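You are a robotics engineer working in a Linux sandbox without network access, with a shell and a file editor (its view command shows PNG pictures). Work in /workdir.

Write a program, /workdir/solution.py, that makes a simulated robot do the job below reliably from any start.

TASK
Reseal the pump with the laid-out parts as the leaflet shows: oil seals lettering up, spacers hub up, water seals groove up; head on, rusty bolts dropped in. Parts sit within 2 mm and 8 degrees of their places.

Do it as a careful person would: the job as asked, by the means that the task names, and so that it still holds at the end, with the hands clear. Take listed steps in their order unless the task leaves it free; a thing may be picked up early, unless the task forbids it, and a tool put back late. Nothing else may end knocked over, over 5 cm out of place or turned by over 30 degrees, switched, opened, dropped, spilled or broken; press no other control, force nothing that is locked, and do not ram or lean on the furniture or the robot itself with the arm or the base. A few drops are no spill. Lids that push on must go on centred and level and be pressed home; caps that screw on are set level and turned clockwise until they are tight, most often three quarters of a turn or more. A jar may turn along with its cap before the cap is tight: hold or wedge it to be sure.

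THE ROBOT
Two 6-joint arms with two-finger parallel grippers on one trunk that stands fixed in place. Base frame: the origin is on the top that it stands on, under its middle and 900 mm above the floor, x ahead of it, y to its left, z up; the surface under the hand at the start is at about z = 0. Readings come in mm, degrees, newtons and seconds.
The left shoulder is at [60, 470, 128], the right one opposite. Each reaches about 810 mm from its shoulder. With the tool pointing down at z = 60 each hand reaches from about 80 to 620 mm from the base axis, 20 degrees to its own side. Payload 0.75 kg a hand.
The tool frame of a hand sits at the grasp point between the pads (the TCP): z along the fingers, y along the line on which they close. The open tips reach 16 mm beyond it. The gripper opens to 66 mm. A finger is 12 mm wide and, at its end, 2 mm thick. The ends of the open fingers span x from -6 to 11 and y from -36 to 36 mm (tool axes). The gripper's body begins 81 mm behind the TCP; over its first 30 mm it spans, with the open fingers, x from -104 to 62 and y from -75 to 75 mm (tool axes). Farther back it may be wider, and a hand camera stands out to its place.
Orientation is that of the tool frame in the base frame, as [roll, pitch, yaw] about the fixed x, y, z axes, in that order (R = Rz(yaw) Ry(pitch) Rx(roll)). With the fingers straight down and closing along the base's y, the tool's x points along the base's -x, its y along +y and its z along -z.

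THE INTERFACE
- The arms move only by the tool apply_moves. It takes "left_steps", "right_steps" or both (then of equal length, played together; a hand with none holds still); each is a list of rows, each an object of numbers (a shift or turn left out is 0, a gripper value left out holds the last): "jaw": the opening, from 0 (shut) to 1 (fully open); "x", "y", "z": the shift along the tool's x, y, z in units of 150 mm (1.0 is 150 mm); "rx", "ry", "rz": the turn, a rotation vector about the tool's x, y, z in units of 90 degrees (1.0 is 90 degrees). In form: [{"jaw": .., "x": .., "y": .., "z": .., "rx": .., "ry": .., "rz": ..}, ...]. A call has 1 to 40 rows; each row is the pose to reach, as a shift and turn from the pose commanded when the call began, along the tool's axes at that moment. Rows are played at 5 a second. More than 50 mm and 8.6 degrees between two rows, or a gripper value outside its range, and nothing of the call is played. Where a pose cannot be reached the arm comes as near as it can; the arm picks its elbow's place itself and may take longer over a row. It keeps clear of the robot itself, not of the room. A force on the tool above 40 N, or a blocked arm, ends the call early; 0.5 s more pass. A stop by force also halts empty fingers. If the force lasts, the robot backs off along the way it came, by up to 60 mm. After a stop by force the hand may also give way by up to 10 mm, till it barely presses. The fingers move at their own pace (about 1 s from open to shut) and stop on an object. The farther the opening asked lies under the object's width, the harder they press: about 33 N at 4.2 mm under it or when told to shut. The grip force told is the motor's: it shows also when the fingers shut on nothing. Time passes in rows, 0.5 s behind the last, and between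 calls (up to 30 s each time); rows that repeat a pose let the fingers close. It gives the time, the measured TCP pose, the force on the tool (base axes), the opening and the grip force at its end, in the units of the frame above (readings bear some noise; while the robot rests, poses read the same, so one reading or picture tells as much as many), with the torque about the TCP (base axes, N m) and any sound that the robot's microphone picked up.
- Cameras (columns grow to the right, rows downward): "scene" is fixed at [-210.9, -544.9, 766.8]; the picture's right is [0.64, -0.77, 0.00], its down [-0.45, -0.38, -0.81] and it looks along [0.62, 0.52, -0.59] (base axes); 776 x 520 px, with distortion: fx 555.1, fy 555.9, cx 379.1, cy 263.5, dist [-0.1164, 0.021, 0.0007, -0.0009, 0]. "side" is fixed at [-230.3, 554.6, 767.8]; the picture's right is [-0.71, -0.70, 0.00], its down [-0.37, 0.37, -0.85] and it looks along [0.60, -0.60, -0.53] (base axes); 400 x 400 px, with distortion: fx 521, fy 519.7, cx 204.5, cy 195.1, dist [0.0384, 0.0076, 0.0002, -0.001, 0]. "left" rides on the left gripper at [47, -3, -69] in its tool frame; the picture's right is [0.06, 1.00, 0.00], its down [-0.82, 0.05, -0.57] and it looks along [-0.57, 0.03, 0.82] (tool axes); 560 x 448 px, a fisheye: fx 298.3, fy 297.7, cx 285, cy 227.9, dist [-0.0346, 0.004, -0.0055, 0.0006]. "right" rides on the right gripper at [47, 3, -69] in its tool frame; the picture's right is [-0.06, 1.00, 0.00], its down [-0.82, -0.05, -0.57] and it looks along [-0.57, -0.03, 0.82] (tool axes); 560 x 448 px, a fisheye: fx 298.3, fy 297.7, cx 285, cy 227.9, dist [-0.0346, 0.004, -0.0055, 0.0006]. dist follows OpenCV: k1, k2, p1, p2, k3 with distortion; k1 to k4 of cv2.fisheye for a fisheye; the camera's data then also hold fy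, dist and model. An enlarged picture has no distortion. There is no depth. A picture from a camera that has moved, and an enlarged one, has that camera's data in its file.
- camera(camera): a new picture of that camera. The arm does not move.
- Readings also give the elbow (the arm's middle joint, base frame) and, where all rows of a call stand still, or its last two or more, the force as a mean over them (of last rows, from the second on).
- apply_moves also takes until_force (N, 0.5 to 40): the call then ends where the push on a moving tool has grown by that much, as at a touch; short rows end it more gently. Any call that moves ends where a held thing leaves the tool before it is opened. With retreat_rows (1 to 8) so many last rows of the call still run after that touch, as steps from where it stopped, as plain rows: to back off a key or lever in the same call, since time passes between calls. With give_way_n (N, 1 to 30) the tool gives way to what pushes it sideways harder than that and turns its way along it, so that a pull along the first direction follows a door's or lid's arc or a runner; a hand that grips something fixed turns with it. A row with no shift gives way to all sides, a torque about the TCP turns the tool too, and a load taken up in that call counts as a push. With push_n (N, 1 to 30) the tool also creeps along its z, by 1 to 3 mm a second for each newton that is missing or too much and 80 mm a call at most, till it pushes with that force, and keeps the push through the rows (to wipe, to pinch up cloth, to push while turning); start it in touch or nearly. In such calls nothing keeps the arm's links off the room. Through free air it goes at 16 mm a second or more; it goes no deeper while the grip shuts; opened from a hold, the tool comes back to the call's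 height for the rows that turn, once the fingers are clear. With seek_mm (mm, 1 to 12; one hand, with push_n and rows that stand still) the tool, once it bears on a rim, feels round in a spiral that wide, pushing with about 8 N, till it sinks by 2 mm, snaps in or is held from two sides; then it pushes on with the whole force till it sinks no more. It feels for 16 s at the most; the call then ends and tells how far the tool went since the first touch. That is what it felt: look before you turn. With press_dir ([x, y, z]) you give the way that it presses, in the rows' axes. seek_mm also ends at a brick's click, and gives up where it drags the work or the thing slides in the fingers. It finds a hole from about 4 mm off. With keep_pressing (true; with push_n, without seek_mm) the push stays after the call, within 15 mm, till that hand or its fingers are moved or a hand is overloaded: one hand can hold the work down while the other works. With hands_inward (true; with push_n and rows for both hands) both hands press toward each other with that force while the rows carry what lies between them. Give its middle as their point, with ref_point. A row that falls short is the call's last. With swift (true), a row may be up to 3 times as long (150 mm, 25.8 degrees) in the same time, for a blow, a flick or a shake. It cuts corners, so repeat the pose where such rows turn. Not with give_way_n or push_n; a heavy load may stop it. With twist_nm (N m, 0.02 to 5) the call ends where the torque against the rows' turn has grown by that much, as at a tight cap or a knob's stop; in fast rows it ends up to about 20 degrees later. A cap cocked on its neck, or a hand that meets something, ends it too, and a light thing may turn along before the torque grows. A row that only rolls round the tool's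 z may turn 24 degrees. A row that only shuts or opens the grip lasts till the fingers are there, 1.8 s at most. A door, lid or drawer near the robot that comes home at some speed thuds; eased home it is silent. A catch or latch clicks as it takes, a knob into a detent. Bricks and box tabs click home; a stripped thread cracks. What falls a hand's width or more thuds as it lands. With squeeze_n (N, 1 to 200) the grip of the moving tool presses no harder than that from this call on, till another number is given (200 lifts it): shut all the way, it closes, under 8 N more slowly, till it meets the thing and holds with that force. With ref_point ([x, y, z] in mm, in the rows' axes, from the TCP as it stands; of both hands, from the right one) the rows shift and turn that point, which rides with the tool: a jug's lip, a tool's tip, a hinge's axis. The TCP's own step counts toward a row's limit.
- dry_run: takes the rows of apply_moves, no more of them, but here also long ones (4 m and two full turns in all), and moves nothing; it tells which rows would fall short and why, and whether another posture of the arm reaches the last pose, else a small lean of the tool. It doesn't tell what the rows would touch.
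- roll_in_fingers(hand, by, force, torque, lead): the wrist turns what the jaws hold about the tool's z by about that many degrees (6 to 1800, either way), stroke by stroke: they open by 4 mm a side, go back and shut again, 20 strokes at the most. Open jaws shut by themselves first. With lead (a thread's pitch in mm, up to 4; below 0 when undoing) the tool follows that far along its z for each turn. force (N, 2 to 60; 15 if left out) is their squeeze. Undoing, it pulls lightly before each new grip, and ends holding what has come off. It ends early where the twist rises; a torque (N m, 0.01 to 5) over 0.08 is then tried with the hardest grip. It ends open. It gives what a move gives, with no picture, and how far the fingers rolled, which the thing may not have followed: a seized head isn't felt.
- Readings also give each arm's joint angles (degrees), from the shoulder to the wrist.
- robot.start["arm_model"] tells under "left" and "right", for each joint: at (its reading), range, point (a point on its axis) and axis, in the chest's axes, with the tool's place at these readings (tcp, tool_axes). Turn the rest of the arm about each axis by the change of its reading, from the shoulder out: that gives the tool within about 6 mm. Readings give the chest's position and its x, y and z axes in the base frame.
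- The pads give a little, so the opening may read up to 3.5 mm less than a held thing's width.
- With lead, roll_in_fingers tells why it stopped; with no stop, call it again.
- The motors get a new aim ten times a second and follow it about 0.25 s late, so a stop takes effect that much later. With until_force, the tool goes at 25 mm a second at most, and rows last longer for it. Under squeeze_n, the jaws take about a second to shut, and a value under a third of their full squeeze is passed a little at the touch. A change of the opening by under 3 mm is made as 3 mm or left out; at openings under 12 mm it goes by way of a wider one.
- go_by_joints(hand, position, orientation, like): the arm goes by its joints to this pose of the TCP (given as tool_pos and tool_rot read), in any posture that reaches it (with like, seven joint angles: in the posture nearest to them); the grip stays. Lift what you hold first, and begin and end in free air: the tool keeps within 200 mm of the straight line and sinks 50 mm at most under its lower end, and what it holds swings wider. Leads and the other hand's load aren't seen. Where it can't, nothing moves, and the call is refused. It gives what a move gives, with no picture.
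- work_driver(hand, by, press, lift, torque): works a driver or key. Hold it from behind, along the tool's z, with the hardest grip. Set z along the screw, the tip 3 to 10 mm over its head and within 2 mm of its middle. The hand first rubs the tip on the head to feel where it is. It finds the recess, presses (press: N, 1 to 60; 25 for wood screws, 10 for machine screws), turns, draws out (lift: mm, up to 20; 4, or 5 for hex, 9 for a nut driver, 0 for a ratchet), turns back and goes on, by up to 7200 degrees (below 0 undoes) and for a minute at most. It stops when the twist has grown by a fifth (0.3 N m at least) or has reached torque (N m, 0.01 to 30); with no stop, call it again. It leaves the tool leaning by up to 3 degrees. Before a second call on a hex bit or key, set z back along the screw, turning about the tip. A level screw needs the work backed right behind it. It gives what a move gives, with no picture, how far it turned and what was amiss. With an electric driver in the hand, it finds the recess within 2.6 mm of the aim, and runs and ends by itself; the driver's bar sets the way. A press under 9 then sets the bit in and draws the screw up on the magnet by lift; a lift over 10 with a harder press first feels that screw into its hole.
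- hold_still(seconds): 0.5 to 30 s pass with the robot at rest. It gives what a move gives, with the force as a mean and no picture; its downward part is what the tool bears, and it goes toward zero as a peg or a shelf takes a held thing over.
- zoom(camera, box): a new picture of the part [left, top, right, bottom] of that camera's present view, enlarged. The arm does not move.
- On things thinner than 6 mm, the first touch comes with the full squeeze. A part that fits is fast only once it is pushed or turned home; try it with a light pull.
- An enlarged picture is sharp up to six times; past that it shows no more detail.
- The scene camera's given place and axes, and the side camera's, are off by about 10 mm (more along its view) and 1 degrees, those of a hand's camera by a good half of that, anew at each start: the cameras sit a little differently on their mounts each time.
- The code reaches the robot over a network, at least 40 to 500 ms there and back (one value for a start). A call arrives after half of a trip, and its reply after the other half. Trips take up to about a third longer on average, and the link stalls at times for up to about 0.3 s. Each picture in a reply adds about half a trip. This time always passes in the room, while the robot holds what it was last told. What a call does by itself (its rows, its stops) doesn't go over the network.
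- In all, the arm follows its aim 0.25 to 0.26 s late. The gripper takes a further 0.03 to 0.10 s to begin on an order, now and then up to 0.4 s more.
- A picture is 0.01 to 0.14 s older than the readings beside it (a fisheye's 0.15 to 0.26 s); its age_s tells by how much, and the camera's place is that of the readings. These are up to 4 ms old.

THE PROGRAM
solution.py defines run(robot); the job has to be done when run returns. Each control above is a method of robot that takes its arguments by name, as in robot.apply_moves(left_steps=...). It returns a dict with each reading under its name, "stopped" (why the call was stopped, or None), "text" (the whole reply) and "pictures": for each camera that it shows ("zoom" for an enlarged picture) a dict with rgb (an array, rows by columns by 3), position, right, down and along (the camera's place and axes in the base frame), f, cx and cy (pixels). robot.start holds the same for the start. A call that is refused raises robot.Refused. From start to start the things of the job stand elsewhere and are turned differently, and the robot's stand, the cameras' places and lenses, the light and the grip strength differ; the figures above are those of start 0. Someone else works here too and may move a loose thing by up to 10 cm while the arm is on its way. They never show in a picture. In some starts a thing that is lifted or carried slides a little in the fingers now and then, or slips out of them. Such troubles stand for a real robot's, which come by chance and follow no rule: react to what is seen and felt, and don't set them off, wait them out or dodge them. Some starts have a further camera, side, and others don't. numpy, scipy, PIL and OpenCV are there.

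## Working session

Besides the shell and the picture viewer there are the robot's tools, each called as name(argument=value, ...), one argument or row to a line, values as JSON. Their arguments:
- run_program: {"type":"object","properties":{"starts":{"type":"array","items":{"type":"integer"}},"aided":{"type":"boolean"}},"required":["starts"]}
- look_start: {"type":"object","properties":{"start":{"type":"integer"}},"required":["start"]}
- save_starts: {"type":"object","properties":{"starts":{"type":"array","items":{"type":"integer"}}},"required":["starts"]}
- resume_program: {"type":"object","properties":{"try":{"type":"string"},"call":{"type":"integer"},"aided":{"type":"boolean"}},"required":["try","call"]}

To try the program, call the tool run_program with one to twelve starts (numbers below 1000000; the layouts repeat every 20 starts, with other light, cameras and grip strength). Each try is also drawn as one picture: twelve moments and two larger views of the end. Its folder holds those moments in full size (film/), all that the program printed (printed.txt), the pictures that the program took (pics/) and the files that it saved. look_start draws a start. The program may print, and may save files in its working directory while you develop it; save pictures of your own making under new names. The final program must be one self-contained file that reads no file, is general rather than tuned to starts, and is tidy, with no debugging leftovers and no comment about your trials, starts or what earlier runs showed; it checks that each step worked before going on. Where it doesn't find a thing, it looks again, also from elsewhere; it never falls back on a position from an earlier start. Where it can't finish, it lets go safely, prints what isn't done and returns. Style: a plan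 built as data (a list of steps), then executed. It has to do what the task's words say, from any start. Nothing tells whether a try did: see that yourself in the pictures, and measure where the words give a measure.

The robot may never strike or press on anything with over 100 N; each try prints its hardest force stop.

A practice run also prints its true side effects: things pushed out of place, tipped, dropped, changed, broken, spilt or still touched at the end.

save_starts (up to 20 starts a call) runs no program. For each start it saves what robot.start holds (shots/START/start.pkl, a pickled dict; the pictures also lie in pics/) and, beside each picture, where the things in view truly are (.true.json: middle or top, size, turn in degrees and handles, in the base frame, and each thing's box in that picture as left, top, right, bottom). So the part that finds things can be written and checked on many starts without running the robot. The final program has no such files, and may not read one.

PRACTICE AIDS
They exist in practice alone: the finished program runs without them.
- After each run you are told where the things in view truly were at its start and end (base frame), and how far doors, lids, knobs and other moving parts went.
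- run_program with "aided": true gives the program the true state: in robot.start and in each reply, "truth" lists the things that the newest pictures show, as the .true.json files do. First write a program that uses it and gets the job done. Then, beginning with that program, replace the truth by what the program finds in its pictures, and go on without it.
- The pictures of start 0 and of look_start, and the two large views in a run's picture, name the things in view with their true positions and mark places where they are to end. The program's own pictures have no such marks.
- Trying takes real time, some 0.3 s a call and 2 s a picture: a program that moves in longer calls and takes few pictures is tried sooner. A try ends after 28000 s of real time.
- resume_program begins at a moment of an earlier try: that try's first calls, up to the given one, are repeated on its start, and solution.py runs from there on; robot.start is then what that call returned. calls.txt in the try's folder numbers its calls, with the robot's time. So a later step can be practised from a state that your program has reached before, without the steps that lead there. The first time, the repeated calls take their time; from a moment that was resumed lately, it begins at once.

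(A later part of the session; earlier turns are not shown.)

run_program(
  starts=[80,81,82,83,84,85,86,87,88,89,90,92],
)

```text
start 80: the program ran to its end; ended at 806 s after 328 calls; force stops 1, the hardest at 40 N; side effects: none; picture: runs/041_start80/film.png
truly, at the start (base frame, mm): oil seal middle [211.0, -197.0, 2.0], turned 63.0 degrees; oil seal middle [441.0, 84.0, 2.0], turned 178.0 degrees; oil seal middle [355.0, 98.0, 2.0], turned 126.0 degrees; clean brass spacer middle [289.0, 27.0, 4.0], turned -12.0 degrees; clean brass spacer middle [439.0, 29.0, 4.0], turned 81.0 degrees; scuffed brass spacer middle [371.0, -260.0, 4.0], turned -100.0 degrees; water seal middle [343.0, -88.0, 4.0], turned -48.0 degrees; water seal middle [491.0, 51.0, 3.0], turned 167.0 degrees; water seal middle [265.0, -181.0, 3.0], turned -9.0 degrees; brass pump head middle [550.0, -29.0, 24.0], turned -9.0 degrees; rusty bolt middle [423.0, -32.0, 4.0], turned -19.0 degrees; rusty bolt middle [350.0, 10.0, 4.0], turned 0.0 degrees; rusty bolt middle [278.0, -18.0, 4.0], turned -179.0 degrees; rusty bolt middle [223.0, 19.0, 4.0], turned -124.0 degrees; rusty bolt middle [215.0, -69.0, 4.0], turned -72.0 degrees; torn carton flap middle [364.0, -126.0, 7.0], turned to -0.0 degrees (shut 0.0, open 120.0)
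truly, at the end (base frame, mm): oil seal middle [390.0, 240.0, 84.0], turned 104.0 degrees; oil seal middle [390.0, 210.0, 84.0], turned 85.0 degrees; oil seal middle [390.0, 180.0, 84.0], turned -44.0 degrees; clean brass spacer middle [390.0, 210.0, 91.0], turned 48.0 degrees; clean brass spacer middle [522.0, 194.0, 13.0], turned -163.0 degrees; scuffed brass spacer middle [390.0, 180.0, 91.0], turned 29.0 degrees; water seal middle [343.0, -88.0, 4.0], turned -48.0 degrees; water seal middle [491.0, 51.0, 3.0], turned 167.0 degrees; water seal middle [265.0, -181.0, 3.0], turned -9.0 degrees; brass pump head middle [176.0, 152.0, 24.0], turned 39.0 degrees; rusty bolt middle [423.0, -32.0, 4.0], turned -19.0 degrees; rusty bolt middle [350.0, 10.0, 4.0], turned 0.0 degrees; rusty bolt middle [278.0, -18.0, 4.0], turned -179.0 degrees; rusty bolt middle [223.0, 19.0, 4.0], turned -124.0 degrees; rusty bolt middle [215.0, -69.0, 4.0], turned -72.0 degrees; seal carrier middle [350.0, -400.0, 6.0], turned -70.0 degrees
truly, parts that move: torn carton flap turns from 0 (shut) to 120 (open) degrees: -0 at the start, -0 to -0 on the way, -0 at the end; left pump plunger slides from -4 (shut) to 4 (open) mm: -0 at the start, -4.2 to -0 on the way, -4.2 at the end; right pump plunger slides from -4 (shut) to 4 (open) mm: -3.5 at the start, -4.2 to -3.5 on the way, -4.2 at the end; middle pump plunger slides from -4 (shut) to 4 (open) mm: 3.5 at the start, -4.2 to 3.5 on the way, -4.2 at the end; pump hand wheel turns from 0 (shut) to 360 (open) degrees: 0 at the start, 0 to 0 on the way, 0 at the end
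clean spacer on plunger 3: the clean spacer has slipped out of the fingers.
clean spacer on plunger 3: no hand can take the clean spacer.
clean spacer on plunger 3: no hand can take the clean spacer.
clean spacer on plunger 3: no hand can take the clean spacer.
Stopped: no hand can take the clean spacer. Not done: clean spacer on plunger 3, water seal on plunger 1, water seal on plunger 2, water seal on plunger 3, head on the pump, bolt in boss 1, bolt in boss 2, bolt in boss 3, bolt in boss 4, bolt in boss 5, all bolts down.
calls 328 real 1099

start 81: the program ran to its end; ended at 1505 s after 692 calls; force stops 0; side effects: none; picture: runs/041_start81/film.png
truly, at the start (base frame, mm): oil seal middle [324.0, -214.0, 2.0], turned -2.0 degrees; oil seal middle [276.0, -209.0, 2.0], turned 106.0 degrees; oil seal middle [318.0, -80.0, 4.0], turned 34.0 degrees; clean brass spacer middle [543.0, -61.0, 4.0], turned -45.0 degrees; clean brass spacer middle [452.0, 40.0, 4.0], turned 134.0 degrees; scuffed brass spacer middle [463.0, -279.0, 4.0], turned 82.0 degrees; water seal middle [217.0, 67.0, 3.0], turned -147.0 degrees; water seal middle [390.0, -218.0, 3.0], turned 125.0 degrees; water seal middle [365.0, 61.0, 3.0], turned -22.0 degrees; brass pump head middle [561.0, 75.0, 24.0], turned 42.0 degrees; rusty bolt middle [475.0, -30.0, 4.0], turned 13.0 degrees; rusty bolt middle [322.0, 21.0, 4.0], turned -4.0 degrees; rusty bolt middle [285.0, -20.0, 4.0], turned -172.0 degrees; rusty bolt middle [227.0, 15.0, 4.0], turned -86.0 degrees; rusty bolt middle [319.0, -133.0, 4.0], turned -80.0 degrees; right pump plunger middle [390.0, 180.0, 84.0], slid to -3.5 (shut -4.0, open 4.0)
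truly, at the end (base frame, mm): oil seal middle [390.0, 240.0, 84.0], turned 94.0 degrees; oil seal middle [390.0, 210.0, 84.0], turned -147.0 degrees; oil seal middle [390.0, 180.0, 84.0], turned 110.0 degrees; clean brass spacer middle [390.0, 240.0, 91.0], turned -83.0 degrees; clean brass spacer middle [390.0, 210.0, 91.0], turned 97.0 degrees; scuffed brass spacer middle [390.0, 180.0, 91.0], turned -143.0 degrees; water seal middle [390.0, 180.0, 97.0], turned 124.0 degrees; water seal middle [390.0, 240.0, 97.0], turned -105.0 degrees; water seal middle [390.0, 210.0, 97.0], turned 26.0 degrees; brass pump head middle [390.0, 210.0, 106.0], turned -89.0 degrees; rusty bolt middle [367.0, 264.0, 92.0], turned 56.0 degrees; rusty bolt middle [412.0, 264.0, 92.0], turned -101.0 degrees; rusty bolt middle [368.0, 156.0, 92.0], turned 57.0 degrees; rusty bolt middle [413.0, 156.0, 92.0], turned -101.0 degrees; rusty bolt middle [368.0, 210.0, 92.0], turned 56.0 degrees; tiny o-ring middle [216.0, -423.0, 5.0], turned -78.0 degrees
truly, parts that move: right pump plunger slides from -4 (shut) to 4 (open) mm: -3.5 at the start, -4.2 to -3.5 on the way, -4.2 at the end; pump hand wheel turns from 0 (shut) to 360 (open) degrees: 0 at the start, 0 to 0 on the way, 0 at the end; torn carton flap turns from 0 (shut) to 120 (open) degrees: -0 at the start, -0 to -0 on the way, -0 at the end; middle pump plunger slides from -4 (shut) to 4 (open) mm: 3.5 at the start, -4.2 to 3.5 on the way, -4.2 at the end; left pump plunger slides from -4 (shut) to 4 (open) mm: -0 at the start, -4.2 to -0 on the way, -4.2 at the end
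calls 692 real 2747

start 82: the program ran to its end; ended at 1996 s after 949 calls; force stops 0; side effects: none; picture: runs/041_start82/film.png
truly, at the start (base frame, mm): oil seal middle [329.0, -233.0, 2.0], turned -99.0 degrees; oil seal middle [224.0, -145.0, 2.0], turned 34.0 degrees; oil seal middle [358.0, -76.0, 4.0], turned 111.0 degrees; clean brass spacer middle [393.0, -234.0, 4.0], turned -95.0 degrees; clean brass spacer middle [407.0, 60.0, 4.0], turned 178.0 degrees; scuffed brass spacer middle [296.0, -141.0, 4.0], turned 29.0 degrees; water seal middle [226.0, -193.0, 3.0], turned 178.0 degrees; water seal middle [457.0, 82.0, 3.0], turned -98.0 degrees; water seal middle [363.0, 59.0, 3.0], turned -125.0 degrees; brass pump head middle [544.0, -20.0, 24.0], turned -31.0 degrees; rusty bolt middle [405.0, -74.0, 4.0], turned 22.0 degrees; rusty bolt middle [426.0, -1.0, 4.0], turned -31.0 degrees; rusty bolt middle [286.0, 24.0, 4.0], turned 158.0 degrees; rusty bolt middle [230.0, 16.0, 4.0], turned -96.0 degrees; rusty bolt middle [221.0, -60.0, 4.0], turned -89.0 degrees; right pump plunger middle [390.0, 180.0, 84.0], slid to -3.5 (shut -4.0, open 4.0)
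truly, at the end (base frame, mm): oil seal middle [390.0, 240.0, 84.0], turned 15.0 degrees; oil seal middle [390.0, 210.0, 84.0], turned 102.0 degrees; oil seal middle [390.0, 180.0, 84.0], turned -128.0 degrees; clean brass spacer middle [390.0, 240.0, 91.0], turned -127.0 degrees; scuffed brass spacer middle [390.0, 180.0, 91.0], turned 127.0 degrees; water seal middle [390.0, 240.0, 97.0], turned -77.0 degrees; water seal middle [390.0, 210.0, 97.0], turned -167.0 degrees; brass pump head middle [390.0, 210.0, 106.0], turned -90.0 degrees; rusty bolt middle [368.0, 210.0, 92.0], turned 56.0 degrees; rusty bolt middle [367.0, 264.0, 92.0], turned 78.0 degrees; rusty bolt middle [412.0, 156.0, 92.0], turned -56.0 degrees; rusty bolt middle [412.0, 264.0, 92.0], turned -79.0 degrees; rusty bolt middle [368.0, 156.0, 92.0], turned 56.0 degrees; tiny o-ring middle [228.0, -412.0, 5.0], turned -82.0 degrees; white sorting tray middle [228.0, -412.0, 9.0], turned -82.0 degrees; valve plug middle [390.0, 240.0, 133.0], turned -90.0 degrees
truly, parts that move: right pump plunger slides from -4 (shut) to 4 (open) mm: -3.5 at the start, -4.2 to -3.5 on the way, -4.2 at the end; pump hand wheel turns from 0 (shut) to 360 (open) degrees: 0 at the start, 0 to 0 on the way, 0 at the end; torn carton flap turns from 0 (shut) to 120 (open) degrees: -0 at the start, -0 to -0 on the way, -0 at the end; left pump plunger slides from -4 (shut) to 4 (open) mm: -0 at the start, -4.2 to -0 on the way, -4.2 at the end; middle pump plunger slides from -4 (shut) to 4 (open) mm: 3.5 at the start, -4.2 to 3.5 on the way, -4.2 at the end
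clean spacer on plunger 3: the clean spacer has slipped out of the fingers.
head on the pump: the head is not where it stood.
head on the pump: the head is not where it stood.
bolt in boss 4: the bolt is not where it lay.
calls 949 real 3326

start 83: the program ran to its end; ended at 1689 s after 768 calls; force stops 0; side effects: none; picture: runs/041_start83/film.png
truly, at the start (base frame, mm): oil seal middle [325.0, -45.0, 3.0], turned 65.0 degrees; oil seal middle [214.0, 89.0, 2.0], turned -62.0 degrees; oil seal middle [220.0, -160.0, 2.0], turned 7.0 degrees; clean brass spacer middle [456.0, -284.0, 4.0], turned -76.0 degrees; clean brass spacer middle [538.0, -102.0, 4.0], turned 89.0 degrees; scuffed brass spacer middle [292.0, -221.0, 4.0], turned -155.0 degrees; water seal middle [464.0, -224.0, 3.0], turned 48.0 degrees; water seal middle [287.0, -157.0, 3.0], turned -109.0 degrees; water seal middle [377.0, 61.0, 3.0], turned 144.0 degrees; brass pump head middle [482.0, 50.0, 24.0], turned 30.0 degrees; rusty bolt middle [410.0, -44.0, 4.0], turned 8.0 degrees; rusty bolt middle [374.0, 16.0, 4.0], turned -17.0 degrees; rusty bolt middle [281.0, -3.0, 4.0], turned 165.0 degrees; rusty bolt middle [219.0, 20.0, 4.0], turned -90.0 degrees; rusty bolt middle [211.0, -37.0, 4.0], turned -93.0 degrees; right pump plunger middle [390.0, 180.0, 84.0], slid to -3.5 (shut -4.0, open 4.0)
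truly, at the end (base frame, mm): oil seal middle [390.0, 210.0, 84.0], turned 74.0 degrees; oil seal middle [390.0, 180.0, 84.0], turned -82.0 degrees; oil seal middle [390.0, 240.0, 84.0], turned 116.0 degrees; clean brass spacer middle [390.0, 240.0, 91.0], turned 38.0 degrees; clean brass spacer middle [390.0, 210.0, 91.0], turned -158.0 degrees; scuffed brass spacer middle [390.0, 180.0, 91.0], turned -40.0 degrees; water seal middle [390.0, 240.0, 97.0], turned 143.0 degrees; water seal middle [390.0, 210.0, 97.0], turned 130.0 degrees; water seal middle [390.0, 180.0, 97.0], turned -166.0 degrees; brass pump head middle [390.0, 211.0, 106.0], turned -90.0 degrees; rusty bolt middle [368.0, 210.0, 92.0], turned 34.0 degrees; rusty bolt middle [368.0, 264.0, 92.0], turned 57.0 degrees; rusty bolt middle [412.0, 264.0, 92.0], turned -101.0 degrees; rusty bolt middle [412.0, 156.0, 92.0], turned -125.0 degrees; rusty bolt middle [367.0, 156.0, 92.0], turned 34.0 degrees; tiny o-ring middle [247.0, -429.0, 5.0], turned -74.0 degrees
truly, parts that move: right pump plunger slides from -4 (shut) to 4 (open) mm: -3.5 at the start, -4.2 to -3.5 on the way, -4.2 at the end; torn carton flap turns from 0 (shut) to 120 (open) degrees: -0 at the start, -0 to -0 on the way, -0 at the end; pump hand wheel turns from 0 (shut) to 360 (open) degrees: 0 at the start, 0 to 0 on the way, 0 at the end; left pump plunger slides from -4 (shut) to 4 (open) mm: -0 at the start, -4.2 to -0 on the way, -4.2 at the end; middle pump plunger slides from -4 (shut) to 4 (open) mm: 3.5 at the start, -4.2 to 3.5 on the way, -4.2 at the end
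water seal on plunger 2: the water seal is not where it lay.
calls 768 real 2845

start 84: the program ran to its end; ended at 1618 s after 764 calls; force stops 0; side effects: none; picture: runs/041_start84/film.png
truly, at the start (base frame, mm): oil seal middle [503.0, 139.0, 2.0], turned -124.0 degrees; oil seal middle [526.0, -23.0, 2.0], turned -17.0 degrees; oil seal middle [306.0, -132.0, 2.0], turned 90.0 degrees; clean brass spacer middle [410.0, -167.0, 4.0], turned 95.0 degrees; clean brass spacer middle [458.0, 103.0, 4.0], turned 89.0 degrees; scuffed brass spacer middle [300.0, 70.0, 4.0], turned -90.0 degrees; water seal middle [235.0, -158.0, 3.0], turned -61.0 degrees; water seal middle [344.0, 131.0, 3.0], turned -89.0 degrees; water seal middle [267.0, -81.0, 4.0], turned -110.0 degrees; brass pump head middle [490.0, 40.0, 24.0], turned 0.0 degrees; rusty bolt middle [443.0, -18.0, 4.0], turned -9.0 degrees; rusty bolt middle [385.0, 88.0, 4.0], turned 13.0 degrees; rusty bolt middle [275.0, 31.0, 4.0], turned -175.0 degrees; rusty bolt middle [219.0, 59.0, 4.0], turned -100.0 degrees; rusty bolt middle [227.0, -28.0, 4.0], turned -90.0 degrees; right pump plunger middle [390.0, 230.0, 84.0], slid to -3.5 (shut -4.0, open 4.0)
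truly, at the end (base frame, mm): oil seal middle [390.0, 230.0, 84.0], turned 136.0 degrees; oil seal middle [390.0, 290.0, 84.0], turned 142.0 degrees; oil seal middle [390.0, 260.0, 84.0], turned -174.0 degrees; clean brass spacer middle [390.0, 290.0, 91.0], turned -133.0 degrees; clean brass spacer middle [390.0, 260.0, 91.0], turned 126.0 degrees; scuffed brass spacer middle [390.0, 230.0, 91.0], turned -27.0 degrees; water seal middle [390.0, 290.0, 97.0], turned -62.0 degrees; water seal middle [390.0, 230.0, 97.0], turned 154.0 degrees; water seal middle [390.0, 260.0, 97.0], turned -146.0 degrees; brass pump head middle [390.0, 261.0, 106.0], turned -90.0 degrees; rusty bolt middle [368.0, 260.0, 92.0], turned 57.0 degrees; rusty bolt middle [368.0, 206.0, 92.0], turned 34.0 degrees; rusty bolt middle [412.0, 314.0, 92.0], turned -79.0 degrees; rusty bolt middle [412.0, 206.0, 92.0], turned -125.0 degrees; rusty bolt middle [368.0, 314.0, 92.0], turned 56.0 degrees; valve plug middle [390.0, 291.0, 133.0], turned -90.0 degrees
truly, parts that move: right pump plunger slides from -4 (shut) to 4 (open) mm: -3.5 at the start, -4.2 to -3.5 on the way, -4.2 at the end; left pump plunger slides from -4 (shut) to 4 (open) mm: -0 at the start, -4.2 to -0 on the way, -4.2 at the end; torn carton flap turns from 0 (shut) to 120 (open) degrees: -0 at the start, -0 to -0 on the way, -0 at the end; middle pump plunger slides from -4 (shut) to 4 (open) mm: 3.5 at the start, -4.2 to 3.5 on the way, -4.2 at the end; press ram slides from 0 (shut) to 50 (open) mm: -0 at the start, -0 to -0 on the way, -0 at the end
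water seal on plunger 2: the water seal is not where it lay.
head on the pump: the head has slipped out of the fingers.
calls 764 real 2778

start 85: the program ran to its end; ended at 1615 s after 763 calls; force stops 0; side effects: none; picture: runs/041_start85/film.png
truly, at the start (base frame, mm): oil seal middle [266.0, 28.0, 2.0], turned 95.0 degrees; oil seal middle [223.0, -130.0, 2.0], turned -174.0 degrees; oil seal middle [263.0, -54.0, 4.0], turned -7.0 degrees; clean brass spacer middle [422.0, 19.0, 4.0], turned -173.0 degrees; clean brass spacer middle [373.0, 57.0, 4.0], turned -162.0 degrees; scuffed brass spacer middle [480.0, -241.0, 4.0], turned -98.0 degrees; water seal middle [312.0, -159.0, 3.0], turned 11.0 degrees; water seal middle [524.0, 95.0, 3.0], turned -38.0 degrees; water seal middle [412.0, -232.0, 3.0], turned 58.0 degrees; brass pump head middle [541.0, -42.0, 24.0], turned 173.0 degrees; rusty bolt middle [429.0, -68.0, 4.0], turned 16.0 degrees; rusty bolt middle [338.0, 18.0, 4.0], turned 4.0 degrees; rusty bolt middle [271.0, -9.0, 4.0], turned -176.0 degrees; rusty bolt middle [221.0, 10.0, 4.0], turned -88.0 degrees; rusty bolt middle [230.0, -50.0, 4.0], turned -90.0 degrees; right pump plunger middle [390.0, 180.0, 84.0], slid to -3.5 (shut -4.0, open 4.0)
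truly, at the end (base frame, mm): oil seal middle [390.0, 180.0, 84.0], turned 157.0 degrees; oil seal middle [390.0, 240.0, 84.0], turned -103.0 degrees; oil seal middle [390.0, 210.0, 84.0], turned -59.0 degrees; clean brass spacer middle [389.0, 240.0, 91.0], turned 146.0 degrees; clean brass spacer middle [390.0, 210.0, 91.0], turned -112.0 degrees; scuffed brass spacer middle [390.0, 180.0, 91.0], turned 7.0 degrees; water seal middle [390.0, 210.0, 97.0], turned 81.0 degrees; water seal middle [390.0, 180.0, 97.0], turned -113.0 degrees; water seal middle [390.0, 240.0, 97.0], turned 156.0 degrees; brass pump head middle [389.0, 210.0, 106.0], turned -90.0 degrees; rusty bolt middle [367.0, 210.0, 92.0], turned 101.0 degrees; rusty bolt middle [367.0, 156.0, 92.0], turned 79.0 degrees; rusty bolt middle [412.0, 264.0, 92.0], turned -147.0 degrees; rusty bolt middle [412.0, 156.0, 92.0], turned -147.0 degrees; rusty bolt middle [367.0, 264.0, 92.0], turned 79.0 degrees; tiny o-ring middle [249.0, -452.0, 5.0], turned -75.0 degrees
truly, parts that move: right pump plunger slides from -4 (shut) to 4 (open) mm: -3.5 at the start, -4.2 to 3.4 on the way, -3.7 at the end; torn carton flap turns from 0 (shut) to 120 (open) degrees: -0 at the start, -0 to -0 on the way, -0 at the end; pump hand wheel turns from 0 (shut) to 360 (open) degrees: 0 at the start, 0 to 0 on the way, 0 at the end; middle pump plunger slides from -4 (shut) to 4 (open) mm: 3.5 at the start, -4.2 to 4.2 on the way, -4.1 at the end; left pump plunger slides from -4 (shut) to 4 (open) mm: -0 at the start, -4.2 to -0 on the way, -4.2 at the end
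scuffed spacer on plunger 1: the scuffed spacer is not where it lay.
calls 763 real 2902

start 86: the program ran to its end; ended at 1273 s after 572 calls; force stops 0; side effects: none; picture: runs/041_start86/film.png
truly, at the start (base frame, mm): oil seal middle [379.0, 84.0, 2.0], turned 142.0 degrees; oil seal middle [223.0, 1.0, 4.0], turned -49.0 degrees; oil seal middle [298.0, -168.0, 2.0], turned 160.0 degrees; clean brass spacer middle [267.0, 96.0, 4.0], turned 45.0 degrees; clean brass spacer middle [223.0, -142.0, 4.0], turned 71.0 degrees; scuffed brass spacer middle [413.0, 28.0, 4.0], turned -52.0 degrees; water seal middle [226.0, -46.0, 3.0], turned 171.0 degrees; water seal middle [461.0, 64.0, 3.0], turned 39.0 degrees; water seal middle [239.0, -292.0, 3.0], turned 13.0 degrees; brass pump head middle [548.0, 14.0, 24.0], turned -80.0 degrees; rusty bolt middle [452.0, -62.0, 4.0], turned 20.0 degrees; rusty bolt middle [434.0, -11.0, 4.0], turned -2.0 degrees; rusty bolt middle [386.0, -72.0, 4.0], turned 168.0 degrees; rusty bolt middle [300.0, 7.0, 4.0], turned -90.0 degrees; rusty bolt middle [340.0, -141.0, 4.0], turned -86.0 degrees; middle pump plunger middle [390.0, 210.0, 91.0], slid to 3.5 (shut -4.0, open 4.0)
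truly, at the end (base frame, mm): oil seal middle [390.0, 210.0, 84.0], turned 70.0 degrees; oil seal middle [390.0, 180.0, 84.0], turned -48.0 degrees; oil seal middle [390.0, 240.0, 84.0], turned -98.0 degrees; clean brass spacer middle [390.0, 210.0, 91.0], turned 85.0 degrees; clean brass spacer middle [390.0, 240.0, 91.0], turned 172.0 degrees; scuffed brass spacer middle [390.0, 180.0, 91.0], turned -68.0 degrees; water seal middle [390.0, 180.0, 97.0], turned -137.0 degrees; water seal middle [390.0, 210.0, 97.0], turned -10.0 degrees; water seal middle [390.0, 240.0, 97.0], turned 90.0 degrees; brass pump head middle [389.0, 211.0, 106.0], turned -90.0 degrees; rusty bolt middle [367.0, 265.0, 92.0], turned 79.0 degrees; rusty bolt middle [412.0, 264.0, 92.0], turned -169.0 degrees; rusty bolt middle [367.0, 156.0, 92.0], turned 34.0 degrees; rusty bolt middle [412.0, 156.0, 92.0], turned -101.0 degrees; rusty bolt middle [368.0, 210.0, 92.0], turned 56.0 degrees; tiny o-ring middle [229.0, -427.0, 5.0], turned -72.0 degrees
truly, parts that move: middle pump plunger slides from -4 (shut) to 4 (open) mm: 3.5 at the start, -4.2 to 3.5 on the way, -4.1 at the end; torn carton flap turns from 0 (shut) to 120 (open) degrees: -0 at the start, -0 to -0 on the way, -0 at the end; right pump plunger slides from -4 (shut) to 4 (open) mm: -3.5 at the start, -4.2 to -3.5 on the way, -4.2 at the end; left pump plunger slides from -4 (shut) to 4 (open) mm: -0 at the start, -4.2 to -0 on the way, -4.1 at the end; pump hand wheel turns from 0 (shut) to 360 (open) degrees: 0 at the start, 0 to 0 on the way, 0 at the end
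calls 572 real 2244

start 87: the program ran to its end; ended at 1339 s after 621 calls; force stops 0; side effects: none; picture: runs/041_start87/film.png
truly, at the start (base frame, mm): oil seal middle [427.0, -263.0, 2.0], turned -118.0 degrees; oil seal middle [306.0, -250.0, 2.0], turned -25.0 degrees; oil seal middle [455.0, 58.0, 2.0], turned -33.0 degrees; clean brass spacer middle [403.0, -4.0, 4.0], turned -16.0 degrees; clean brass spacer middle [247.0, -211.0, 4.0], turned -30.0 degrees; scuffed brass spacer middle [367.0, 62.0, 4.0], turned -169.0 degrees; water seal middle [302.0, -72.0, 4.0], turned 129.0 degrees; water seal middle [471.0, 7.0, 3.0], turned -169.0 degrees; water seal middle [538.0, -92.0, 3.0], turned 92.0 degrees; brass pump head middle [543.0, 47.0, 24.0], turned 80.0 degrees; rusty bolt middle [476.0, -52.0, 4.0], turned 22.0 degrees; rusty bolt middle [307.0, 35.0, 4.0], turned -10.0 degrees; rusty bolt middle [293.0, -22.0, 4.0], turned -166.0 degrees; rusty bolt middle [242.0, 10.0, 4.0], turned -94.0 degrees; rusty bolt middle [228.0, -53.0, 4.0], turned -85.0 degrees; right pump plunger middle [390.0, 180.0, 84.0], slid to -3.5 (shut -4.0, open 4.0)
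truly, at the end (base frame, mm): oil seal middle [390.0, 240.0, 84.0], turned 13.0 degrees; oil seal middle [390.0, 210.0, 84.0], turned 77.0 degrees; oil seal middle [390.0, 180.0, 84.0], turned -131.0 degrees; clean brass spacer middle [390.0, 210.0, 91.0], turned -43.0 degrees; clean brass spacer middle [390.0, 240.0, 91.0], turned 68.0 degrees; scuffed brass spacer middle [390.0, 180.0, 91.0], turned -112.0 degrees; water seal middle [390.0, 180.0, 97.0], turned 84.0 degrees; water seal middle [390.0, 210.0, 97.0], turned -37.0 degrees; water seal middle [390.0, 240.0, 97.0], turned 142.0 degrees; brass pump head middle [389.0, 211.0, 106.0], turned -90.0 degrees; rusty bolt middle [368.0, 210.0, 92.0], turned 34.0 degrees; rusty bolt middle [412.0, 264.0, 92.0], turned -146.0 degrees; rusty bolt middle [367.0, 156.0, 92.0], turned 56.0 degrees; rusty bolt middle [412.0, 156.0, 92.0], turned -124.0 degrees; rusty bolt middle [367.0, 265.0, 92.0], turned 34.0 degrees; valve plug middle [389.0, 241.0, 133.0], turned -90.0 degrees
truly, parts that move: right pump plunger slides from -4 (shut) to 4 (open) mm: -3.5 at the start, -4.2 to -3.5 on the way, -4.2 at the end; pump hand wheel turns from 0 (shut) to 360 (open) degrees: 0 at the start, 0 to 0 on the way, 0 at the end; torn carton flap turns from 0 (shut) to 120 (open) degrees: -0 at the start, -0 to -0 on the way, -0 at the end; left pump plunger slides from -4 (shut) to 4 (open) mm: -0 at the start, -4.2 to -0 on the way, -4.2 at the end; middle pump plunger slides from -4 (shut) to 4 (open) mm: 3.5 at the start, -4.2 to 3.5 on the way, -4.2 at the end
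calls 621 real 2402

start 88: the program ran to its end; ended at 1349 s after 687 calls; force stops 0; side effects: none; picture: runs/041_start88/film.png
truly, at the start (base frame, mm): oil seal middle [471.0, 186.0, 2.0], turned 75.0 degrees; oil seal middle [554.0, 6.0, 2.0], turned -28.0 degrees; oil seal middle [399.0, -120.0, 2.0], turned -103.0 degrees; clean brass spacer middle [268.0, 127.0, 4.0], turned -87.0 degrees; clean brass spacer middle [401.0, 112.0, 4.0], turned 98.0 degrees; scuffed brass spacer middle [561.0, 195.0, 4.0], turned -43.0 degrees; water seal middle [311.0, -42.0, 3.0], turned -63.0 degrees; water seal middle [264.0, 55.0, 3.0], turned -101.0 degrees; water seal middle [344.0, -104.0, 3.0], turned 137.0 degrees; brass pump head middle [509.0, 113.0, 24.0], turned 2.0 degrees; rusty bolt middle [494.0, 25.0, 4.0], turned 12.0 degrees; rusty bolt middle [329.0, 116.0, 4.0], turned -2.0 degrees; rusty bolt middle [270.0, 90.0, 4.0], turned 180.0 degrees; rusty bolt middle [219.0, 115.0, 4.0], turned -93.0 degrees; rusty bolt middle [222.0, 24.0, 4.0], turned -100.0 degrees; middle pump plunger middle [390.0, 310.0, 91.0], slid to 3.5 (shut -4.0, open 4.0)
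truly, at the end (base frame, mm): oil seal middle [390.0, 280.0, 84.0], turned 105.0 degrees; oil seal middle [390.0, 310.0, 84.0], turned 12.0 degrees; oil seal middle [390.0, 340.0, 84.0], turned 12.0 degrees; clean brass spacer middle [390.0, 310.0, 91.0], turned -37.0 degrees; clean brass spacer middle [390.0, 340.0, 91.0], turned 143.0 degrees; scuffed brass spacer middle [390.0, 280.0, 91.0], turned -99.0 degrees; water seal middle [390.0, 310.0, 97.0], turned -94.0 degrees; water seal middle [390.0, 280.0, 97.0], turned -129.0 degrees; water seal middle [390.0, 340.0, 97.0], turned -156.0 degrees; brass pump head middle [390.0, 311.0, 106.0], turned -90.0 degrees; rusty bolt middle [368.0, 310.0, 92.0], turned 78.0 degrees; rusty bolt middle [367.0, 256.0, 92.0], turned 33.0 degrees; rusty bolt middle [412.0, 364.0, 92.0], turned -146.0 degrees; rusty bolt middle [412.0, 256.0, 92.0], turned -124.0 degrees; rusty bolt middle [368.0, 364.0, 92.0], turned 56.0 degrees; valve plug middle [390.0, 341.0, 133.0], turned -90.0 degrees
truly, parts that move: middle pump plunger slides from -4 (shut) to 4 (open) mm: 3.5 at the start, -4.2 to 3.5 on the way, -4.2 at the end; left pump plunger slides from -4 (shut) to 4 (open) mm: -0 at the start, -4.2 to -0 on the way, -4.2 at the end; torn carton flap turns from 0 (shut) to 120 (open) degrees: -0 at the start, -0 to -0 on the way, -0 at the end; right pump plunger slides from -4 (shut) to 4 (open) mm: -3.5 at the start, -4.2 to -3.5 on the way, -4.1 at the end; press ram slides from 0 (shut) to 50 (open) mm: -0 at the start, -0 to -0 on the way, -0 at the end
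oil seal on plunger 3: the oil seal is not where it lay.
bolt in boss 5: the bolt is not where it lay.
calls 687 real 2471

start 89: the program ran to its end; ended at 1200 s after 619 calls; force stops 0; side effects: none; picture: runs/041_start89/film.png
truly, at the start (base frame, mm): oil seal middle [460.0, 74.0, 2.0], turned 117.0 degrees; oil seal middle [445.0, 28.0, 2.0], turned 37.0 degrees; oil seal middle [384.0, 26.0, 2.0], turned 160.0 degrees; clean brass spacer middle [387.0, 73.0, 4.0], turned -37.0 degrees; clean brass spacer middle [246.0, -146.0, 4.0], turned 136.0 degrees; scuffed brass spacer middle [337.0, -196.0, 4.0], turned 27.0 degrees; water seal middle [281.0, 93.0, 3.0], turned -146.0 degrees; water seal middle [497.0, -225.0, 3.0], turned 56.0 degrees; water seal middle [237.0, -213.0, 3.0], turned -12.0 degrees; brass pump head middle [561.0, 59.0, 24.0], turned -170.0 degrees; rusty bolt middle [407.0, -44.0, 4.0], turned -24.0 degrees; rusty bolt middle [330.0, 11.0, 4.0], turned 20.0 degrees; rusty bolt middle [274.0, 2.0, 4.0], turned -175.0 degrees; rusty bolt middle [213.0, 11.0, 4.0], turned -94.0 degrees; rusty bolt middle [223.0, -56.0, 4.0], turned -92.0 degrees; middle pump plunger middle [390.0, 210.0, 91.0], slid to 3.5 (shut -4.0, open 4.0)
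truly, at the end (base frame, mm): oil seal middle [390.0, 210.0, 84.0], turned 46.0 degrees; oil seal middle [390.0, 240.0, 84.0], turned -8.0 degrees; oil seal middle [390.0, 180.0, 84.0], turned 148.0 degrees; clean brass spacer middle [390.0, 210.0, 91.0], turned -121.0 degrees; clean brass spacer middle [390.0, 240.0, 91.0], turned -128.0 degrees; scuffed brass spacer middle [390.0, 180.0, 91.0], turned 127.0 degrees; water seal middle [390.0, 180.0, 97.0], turned -137.0 degrees; water seal middle [390.0, 240.0, 97.0], turned -174.0 degrees; water seal middle [390.0, 210.0, 97.0], turned 89.0 degrees; brass pump head middle [390.0, 211.0, 106.0], turned -90.0 degrees; rusty bolt middle [368.0, 210.0, 92.0], turned 34.0 degrees; rusty bolt middle [367.0, 157.0, 92.0], turned 101.0 degrees; rusty bolt middle [412.0, 264.0, 92.0], turned -124.0 degrees; rusty bolt middle [412.0, 156.0, 92.0], turned -124.0 degrees; rusty bolt middle [368.0, 264.0, 92.0], turned 57.0 degrees; tiny o-ring middle [230.0, -421.0, 5.0], turned -72.0 degrees
truly, parts that move: middle pump plunger slides from -4 (shut) to 4 (open) mm: 3.5 at the start, -4.2 to 3.5 on the way, -4.2 at the end; torn carton flap turns from 0 (shut) to 120 (open) degrees: -0 at the start, -0 to -0 on the way, -0 at the end; right pump plunger slides from -4 (shut) to 4 (open) mm: -3.5 at the start, -4.2 to -3.5 on the way, -4.2 at the end; left pump plunger slides from -4 (shut) to 4 (open) mm: -0 at the start, -4.2 to -0 on the way, -4.2 at the end
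calls 619 real 2176

start 90: the program ran to its end; ended at 1531 s after 707 calls; force stops 0; side effects: none; picture: runs/041_start90/film.png
truly, at the start (base frame, mm): oil seal middle [329.0, -211.0, 2.0], turned -171.0 degrees; oil seal middle [478.0, 38.0, 2.0], turned 149.0 degrees; oil seal middle [273.0, -170.0, 2.0], turned 35.0 degrees; clean brass spacer middle [427.0, -85.0, 4.0], turned 97.0 degrees; clean brass spacer middle [329.0, -3.0, 4.0], turned 83.0 degrees; scuffed brass spacer middle [416.0, -9.0, 4.0], turned -29.0 degrees; water seal middle [216.0, 33.0, 3.0], turned -169.0 degrees; water seal middle [237.0, -273.0, 3.0], turned -116.0 degrees; water seal middle [387.0, -261.0, 3.0], turned 116.0 degrees; brass pump head middle [527.0, -82.0, 24.0], turned -2.0 degrees; rusty bolt middle [389.0, -128.0, 4.0], turned -8.0 degrees; rusty bolt middle [375.0, 39.0, 4.0], turned -2.0 degrees; rusty bolt middle [280.0, -48.0, 4.0], turned 178.0 degrees; rusty bolt middle [222.0, -35.0, 4.0], turned -93.0 degrees; rusty bolt middle [221.0, -144.0, 4.0], turned -75.0 degrees; right pump plunger middle [390.0, 130.0, 84.0], slid to -3.5 (shut -4.0, open 4.0)
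truly, at the end (base frame, mm): oil seal middle [390.0, 190.0, 84.0], turned -67.0 degrees; oil seal middle [390.0, 130.0, 84.0], turned -170.0 degrees; oil seal middle [390.0, 160.0, 84.0], turned 115.0 degrees; clean brass spacer middle [390.0, 190.0, 91.0], turned -52.0 degrees; clean brass spacer middle [390.0, 160.0, 91.0], turned 127.0 degrees; scuffed brass spacer middle [390.0, 130.0, 91.0], turned -68.0 degrees; water seal middle [390.0, 130.0, 97.0], turned 172.0 degrees; water seal middle [390.0, 160.0, 97.0], turned -4.0 degrees; water seal middle [390.0, 190.0, 97.0], turned -155.0 degrees; brass pump head middle [390.0, 159.0, 106.0], turned -90.0 degrees; rusty bolt middle [368.0, 160.0, 92.0], turned 79.0 degrees; rusty bolt middle [412.0, 214.0, 92.0], turned 147.0 degrees; rusty bolt middle [368.0, 105.0, 92.0], turned 34.0 degrees; rusty bolt middle [412.0, 106.0, 92.0], turned -124.0 degrees; rusty bolt middle [367.0, 214.0, 92.0], turned 79.0 degrees; tiny o-ring middle [229.0, -479.0, 5.0], turned -83.0 degrees
truly, parts that move: right pump plunger slides from -4 (shut) to 4 (open) mm: -3.5 at the start, -4.2 to -3.5 on the way, -4.2 at the end; pump hand wheel turns from 0 (shut) to 360 (open) degrees: 0 at the start, 0 to 0 on the way, 0 at the end; torn carton flap turns from 0 (shut) to 120 (open) degrees: -0 at the start, -0 to -0 on the way, -0 at the end; left pump plunger slides from -4 (shut) to 4 (open) mm: -0 at the start, -4.2 to -0 on the way, -4.2 at the end; middle pump plunger slides from -4 (shut) to 4 (open) mm: 3.5 at the start, -4.2 to 3.5 on the way, -4.2 at the end
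oil seal on plunger 3: no oil seal was found.
calls 707 real 2754

start 92: the program ran to its end; ended at 1494 s after 778 calls; force stops 0; side effects: none; picture: runs/041_start92/film.png
truly, at the start (base frame, mm): oil seal middle [346.0, -165.0, 2.0], turned 93.0 degrees; oil seal middle [265.0, -184.0, 2.0], turned 132.0 degrees; oil seal middle [429.0, 63.0, 2.0], turned -132.0 degrees; clean brass spacer middle [481.0, -129.0, 4.0], turned -175.0 degrees; clean brass spacer middle [397.0, 175.0, 4.0], turned 135.0 degrees; scuffed brass spacer middle [304.0, -112.0, 4.0], turned 102.0 degrees; water seal middle [271.0, 85.0, 3.0], turned -84.0 degrees; water seal middle [278.0, 189.0, 3.0], turned -153.0 degrees; water seal middle [221.0, -11.0, 3.0], turned 85.0 degrees; brass pump head middle [518.0, 149.0, 24.0], turned 105.0 degrees; rusty bolt middle [478.0, 23.0, 4.0], turned -4.0 degrees; rusty bolt middle [354.0, 130.0, 4.0], turned -1.0 degrees; rusty bolt middle [299.0, 123.0, 4.0], turned -179.0 degrees; rusty bolt middle [219.0, 116.0, 4.0], turned -68.0 degrees; rusty bolt middle [215.0, 57.0, 4.0], turned -68.0 degrees; right pump plunger middle [390.0, 280.0, 84.0], slid to -3.5 (shut -4.0, open 4.0)
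truly, at the end (base frame, mm): oil seal middle [390.0, 280.0, 84.0], turned -142.0 degrees; clean brass spacer middle [390.0, 340.0, 91.0], turned -68.0 degrees; clean brass spacer middle [390.0, 310.0, 91.0], turned 85.0 degrees; water seal middle [390.0, 310.0, 97.0], turned -94.0 degrees; water seal middle [390.0, 280.0, 97.0], turned -140.0 degrees; brass pump head middle [389.0, 310.0, 106.0], turned -90.0 degrees; rusty bolt middle [368.0, 310.0, 92.0], turned 79.0 degrees; rusty bolt middle [367.0, 364.0, 92.0], turned 56.0 degrees; rusty bolt middle [412.0, 364.0, 92.0], turned -79.0 degrees; rusty bolt middle [412.0, 256.0, 92.0], turned -124.0 degrees; rusty bolt middle [367.0, 256.0, 92.0], turned 101.0 degrees; valve plug middle [389.0, 340.0, 133.0], turned -90.0 degrees; valve plug middle [389.0, 310.0, 133.0], turned -90.0 degrees; left pump plunger middle [390.0, 340.0, 83.0], slid to -4.2 (shut -4.0, open 4.0); valve plug middle [390.0, 280.0, 133.0], turned -90.0 degrees; middle pump plunger middle [390.0, 310.0, 83.0], slid to -4.2 (shut -4.0, open 4.0)
truly, parts that move: right pump plunger slides from -4 (shut) to 4 (open) mm: -3.5 at the start, -4.2 to -3.5 on the way, -4.2 at the end; left pump plunger slides from -4 (shut) to 4 (open) mm: -0 at the start, -4.2 to 4.2 on the way, -4.2 at the end; torn carton flap turns from 0 (shut) to 120 (open) degrees: -0 at the start, -0 to -0 on the way, -0 at the end; middle pump plunger slides from -4 (shut) to 4 (open) mm: 3.5 at the start, -4.2 to 3.5 on the way, -4.2 at the end
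bolt in boss 5: no hand can take the bolt.
calls 778 real 2746
```

```bash
cd /workdir; grep -n "" runs/041_start80/out.txt | sed -n '/STEP clean spacer on plunger 3/,$p' | cut -c1-190 | head -70; for s in 82 92; do echo == $s; grep -E "RESULT|LOST|STEP" runs/041_start$s/out.txt | cut -c1-150; done
```

```text
83:[230] === STEP clean spacer on plunger 3 t 556 real 772
84:[232] relocate clean spacer [439.9   26.14  -0.76] [1.9  0.14 0.34] 0.31 0.86 False
85:[236] down [-1.39  1.75  0.28] left -50 -10 0
86:[239] hold clean spacer [ 3.33  0.33 20.28] [ 0.09 -0.17 -0.14] 0.42 0.80 jaw 17.60
87:[240] STOPPED stopped in row 15 (left hand): the held thing left the tool; the commanded pose is now the measured one
88:[243] LOST the clean spacer has slipped out of the fingers
89:[285] spacers [[0.44 [633.   -8.   -1.1]]]
90:[285] stock [[oil seal [390.19 207.13  82.91]] [oil seal [390.49 176.44  85.02]] [oil seal [390.05 237.22  82.83]] [clean spacer [389.66 207.54  88.73]] [scuffed spacer [390.34 177.51  88
91:[285] LOST no hand can take the clean spacer
92:[287] head [550.72 -31.42  -2.17] [ 2.22 -1.92 -1.07] 81.48 0.97 20.40 [0.96 1.00 0.00 0.00 0.00 0.94 0.98]
93:[287] hop right 38 44 -50 [ 45.27  53.09  43.54 -14.41  60.79  54.43]
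94:[293] round tower [ 0.01 -2.31 -0.44]
95:[296] took head right 27.00 [-0.42  0.81 -0.73] 24.50 723.00
96:[297] lifted 40.42 [ 45.12  53.05  35.75 -12.98  67.87  51.49] [-20.10 -21.70 -14.40] 25.00
97:[300] swung [155.84 125.35  48.35] [ 89.17  51.92  36.23 -25.68  86.57  98.84] [0.60 -4.70 -11.80] 25.00
98:[301] STOPPED stopped in row 3 (right hand): the force on the tool passed its limit at 40 N (the readings are from after the stop); the commanded pose is now the measured one
99:[303] set down 40.75 [ 89.36  52.24  37.24 -25.08  85.99  99.26] [0.50 14.80 -12.80] 25.00 742.90
100:[304] set down 5.97 [ 89.58  52.8   43.1  -26.26  79.69 102.17] [-0.90 -5.50 2.10] 25.00 746.60
101:[305] set down 4.92 [ 89.63  52.82  43.51 -26.91  78.29 101.72] [-1.30 15.90 4.40] 25.40 748.60
102:[308] LOST no hand can take the clean spacer
103:[311] head [151.52 130.04   0.47] [-1.81 -0.69  2.64] 73.74 0.98 46.47 [1.00 1.00 1.00 1.00 1.00 0.97 0.99]
104:[311] hop left 26 4 50 [ 82.59   5.99 118.99 -18.51  50.84  73.5 ]
105:[316] round tower [ 0.09 -1.09 -0.15]
106:[318] took head left 25.40 [-0.17 -0.42  0.33] 24.70 779.90
107:[319] lifted 29.04 [ 82.76   5.97 112.6  -17.68  56.32  71.55] [-1.60 12.50 -11.30] 25.40
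108:[321] swung [173.06 153.63  30.57] [ 78.7    5.98 112.4  -17.06  67.35 120.44] [0.30 -3.80 -13.20] 25.40
109:[322] set down 5.92 [ 78.92   8.19 114.79 -18.21  61.98 121.63] [-2.70 3.60 15.70] 25.40 792.10
110:[323] set down 4.57 [ 78.96   8.33 114.92 -18.78  60.95 121.63] [-3.10 2.00 16.10] 25.60 794.10
111:[326] LOST no hand can take the clean spacer
112:[326] FAILED Traceback (most recent call last):
113:  File "solution.py", line 2723, in perform
114:    try: plain_perform(w,step)
115:         ~~~~~~~~~~~~~^^^^^^^^
116:  File "solution.py", line 2664, in perform
117:    raise trouble
118:  File "solution.py", line 2657, in perform
119:    step.action(self, part, step.place)
120:    ~~~~~~~~~~~^^^^^^^^^^^^^^^^^^^^^^^^
121:  File "solution.py", line 2083, in thread_ring
122:    self.take_aim(part, index, 11, np.arange(13.5, 22.6 if attempt else 15.1, 0.75))
123:    ~~~~~~~~~~~~~^^^^^^^^^^^^^^^^^^^^^^^^^^^^^^^^^^^^^^^^^^^^^^^^^^^^^^^^^^^^^^^^^^^
124:  File "solution.py", line 2019, in take_aim
125:    self.fetch(part)
126:    ~~~~~~~~~~^^^^^^
127:  File "solution.py", line 1973, in fetch
128:    grasp, axis, upturned = self.choose_grasp(part, moves), part.pose.rot[:, 2], part.upturned
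129:                            ~~~~~~~~~~~~~~~~~^^^^^^^^^^^^^
130:  File "solution.py", line 1967, in choose_grasp
131:    raise Blocked("no hand can take the %s" % part.kind)
132:<run_path>.Blocked: no hand can take the clean spacer
133:
== 82
[0] === STEP oil seal on plunger 1 t 0 real 0
[109] RESULT oil seal 0 [ 0.16 -0.4  -1.61] tilt 3.20 -88 0.87
[109] === STEP oil seal on plunger 2 t 248 real 402
[153] RESULT oil seal 1 [ 0.34 -0.64 -0.8 ] tilt 2.67 103 0.69
[153] === STEP oil seal on plunger 3 t 335 real 514
[190] RESULT oil seal 2 [-0.09 -0.09 -1.64] tilt 2.80 -90 0.92
[190] === STEP scuffed spacer on plunger 1 t 412 real 606
[226] RESULT scuffed spacer 0 [ 0.    0.23 -0.23] tilt 0.52 -175 0.84
[226] === STEP clean spacer on plunger 2 t 484 real 701
[244] RESULT clean spacer 1 [-0.41 -0.7  -0.51] tilt 0.40 -137 0.86
[244] === STEP clean spacer on plunger 3 t 516 real 751
[276] LOST the clean spacer has slipped out of the fingers
[338] RESULT clean spacer 2 [ 0.36 -0.32 -0.5 ] tilt 0.51 -161 0.83
[338] === STEP water seal on plunger 1 t 717 real 1027
[361] RESULT water seal 0 [-0.36 -0.11 -0.92] tilt 0.62 -171 0.87
[361] === STEP water seal on plunger 2 t 756 real 1085
[380] RESULT water seal 1 [ 0.   -0.22 -0.62] tilt 0.63 161 0.88
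[380] === STEP water seal on plunger 3 t 790 real 1136
[432] RESULT water seal 2 [ 0.28 -0.34  0.12] tilt 3.97 1 0.84
[438] RESULT water seal 2 [ 0.09 -0.08 -0.47] tilt 0.63 -168 0.84
[438] === STEP head on the pump t 898 real 1359
[440] RESULT head [ 156.56 -231.75  -83.18] [ 0.01  0.09 59.48]
[462] LOST the head is not where it stood
[505] RESULT head [ 157.42 -234.06  -80.83] [-0.41 -0.07 50.08]
[526] LOST the head is not where it stood
[570] RESULT head [ -49.13 -154.68  -83.11] [  0.01   0.1  135.59]
[583] RESULT head [ -40.58 -168.66  -83.37] [ -0.01   0.06 128.18]
[597] RESULT head [ -39.44 -161.37  -82.77] [ -0.09   0.11 124.59]
[614] RESULT head [ -34.93 -168.54  -83.14] [ -0.1    0.06 129.96]
[632] RESULT head [-238.61 -165.27  -84.35] [-0.12 -0.03 28.33]
[660] RESULT head [ 0.26 -0.44 -1.04] [-0.07 -0.   -0.91]
[660] === STEP bolt in boss 1 t 1363 real 2195
[699] RESULT bolt 0 down
[699] === STEP bolt in boss 2 t 1435 real 2344
[749] RESULT bolt 1 standing
[749] === STEP bolt in boss 3 t 1542 real 2549
[790] RESULT bolt 2 standing
[790] === STEP bolt in boss 4 t 1630 real 2699
[792] LOST the bolt is not where it lay
[870] RESULT bolt 3 standing
[870] === STEP bolt in boss 5 t 1807 real 2991
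[910] RESULT bolt 4 standing
[910] === STEP all bolts down t 1890 real 3102
== 92
[0] === STEP oil seal on plunger 1 t 0 real 0
[86] RESULT oil seal 0 [-0.2  -0.51 -0.91] tilt 2.11 -85 0.82
[86] === STEP oil seal on plunger 2 t 187 real 329
[125] RESULT oil seal 1 [-0.85 -0.68 -0.67] tilt 1.48 -105 0.86
[125] === STEP oil seal on plunger 3 t 262 real 413
[193] RESULT oil seal 2 [-0.17 -1.16  0.21] tilt 2.90 -85 0.91
[193] === STEP scuffed spacer on plunger 1 t 392 real 596
[231] RESULT scuffed spacer 0 [ 0.06 -0.1   0.84] tilt 0.42 -83 0.82
[231] === STEP clean spacer on plunger 2 t 463 real 692
[249] RESULT clean spacer 1 [-0.96 -0.45  7.01] tilt 20.86 160 0.81
[287] RESULT clean spacer 1 [-0.32 -0.13  6.89] tilt 19.81 -6 0.85
[297] RESULT clean spacer 1 [-0.78 -0.54  0.71] tilt 0.18 -142 0.85
[297] === STEP clean spacer on plunger 3 t 583 real 859
[330] RESULT clean spacer 2 [-0.58 -0.6   0.45] tilt 0.34 -149 0.86
[330] === STEP water seal on plunger 1 t 650 real 957
[353] RESULT water seal 0 [-0.57  0.43  0.23] tilt 5.75 122 0.73
[363] RESULT water seal 0 [-0.33 -0.06 -1.09] tilt 0.38 -173 0.83
[363] === STEP water seal on plunger 2 t 701 real 1037
[410] RESULT water seal 1 [-1.33 -0.31 -0.26] tilt 0.51 -178 0.83
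[424] RESULT water seal 1 [-0.27  0.16  0.03] tilt 3.47 59 0.85
[433] RESULT water seal 1 [-0.26 -0.25 -0.78] tilt 0.45 -162 0.85
[433] === STEP water seal on plunger 3 t 809 real 1210
[473] RESULT water seal 2 [-0.27 -0.7  -0.97] tilt 0.53 144 0.86
[473] === STEP head on the pump t 872 real 1357
[475] RESULT head [ 128.39 -160.63  -80.3 ] [  -0.09   -0.   -165.12]
[493] RESULT head [-243.72 -247.32  -83.19] [-0.02 -0.02 28.18]
[526] RESULT head [-0.64  0.08  0.44] [0.01 0.   0.06]
[526] === STEP bolt in boss 1 t 982 real 1608
[562] RESULT bolt 0 standing
[562] === STEP bolt in boss 2 t 1052 real 1741
[593] RESULT bolt 1 standing
[593] === STEP bolt in boss 3 t 1110 real 1859
[632] RESULT bolt 2 standing
[632] === STEP bolt in boss 4 t 1188 real 2027
[657] RESULT bolt 3 standing
[657] === STEP bolt in boss 5 t 1233 real 2131
[657] LOST no hand can take the bolt
[738] RESULT bolt 4 standing
[738] === STEP all bolts down t 1394 real 2454
```

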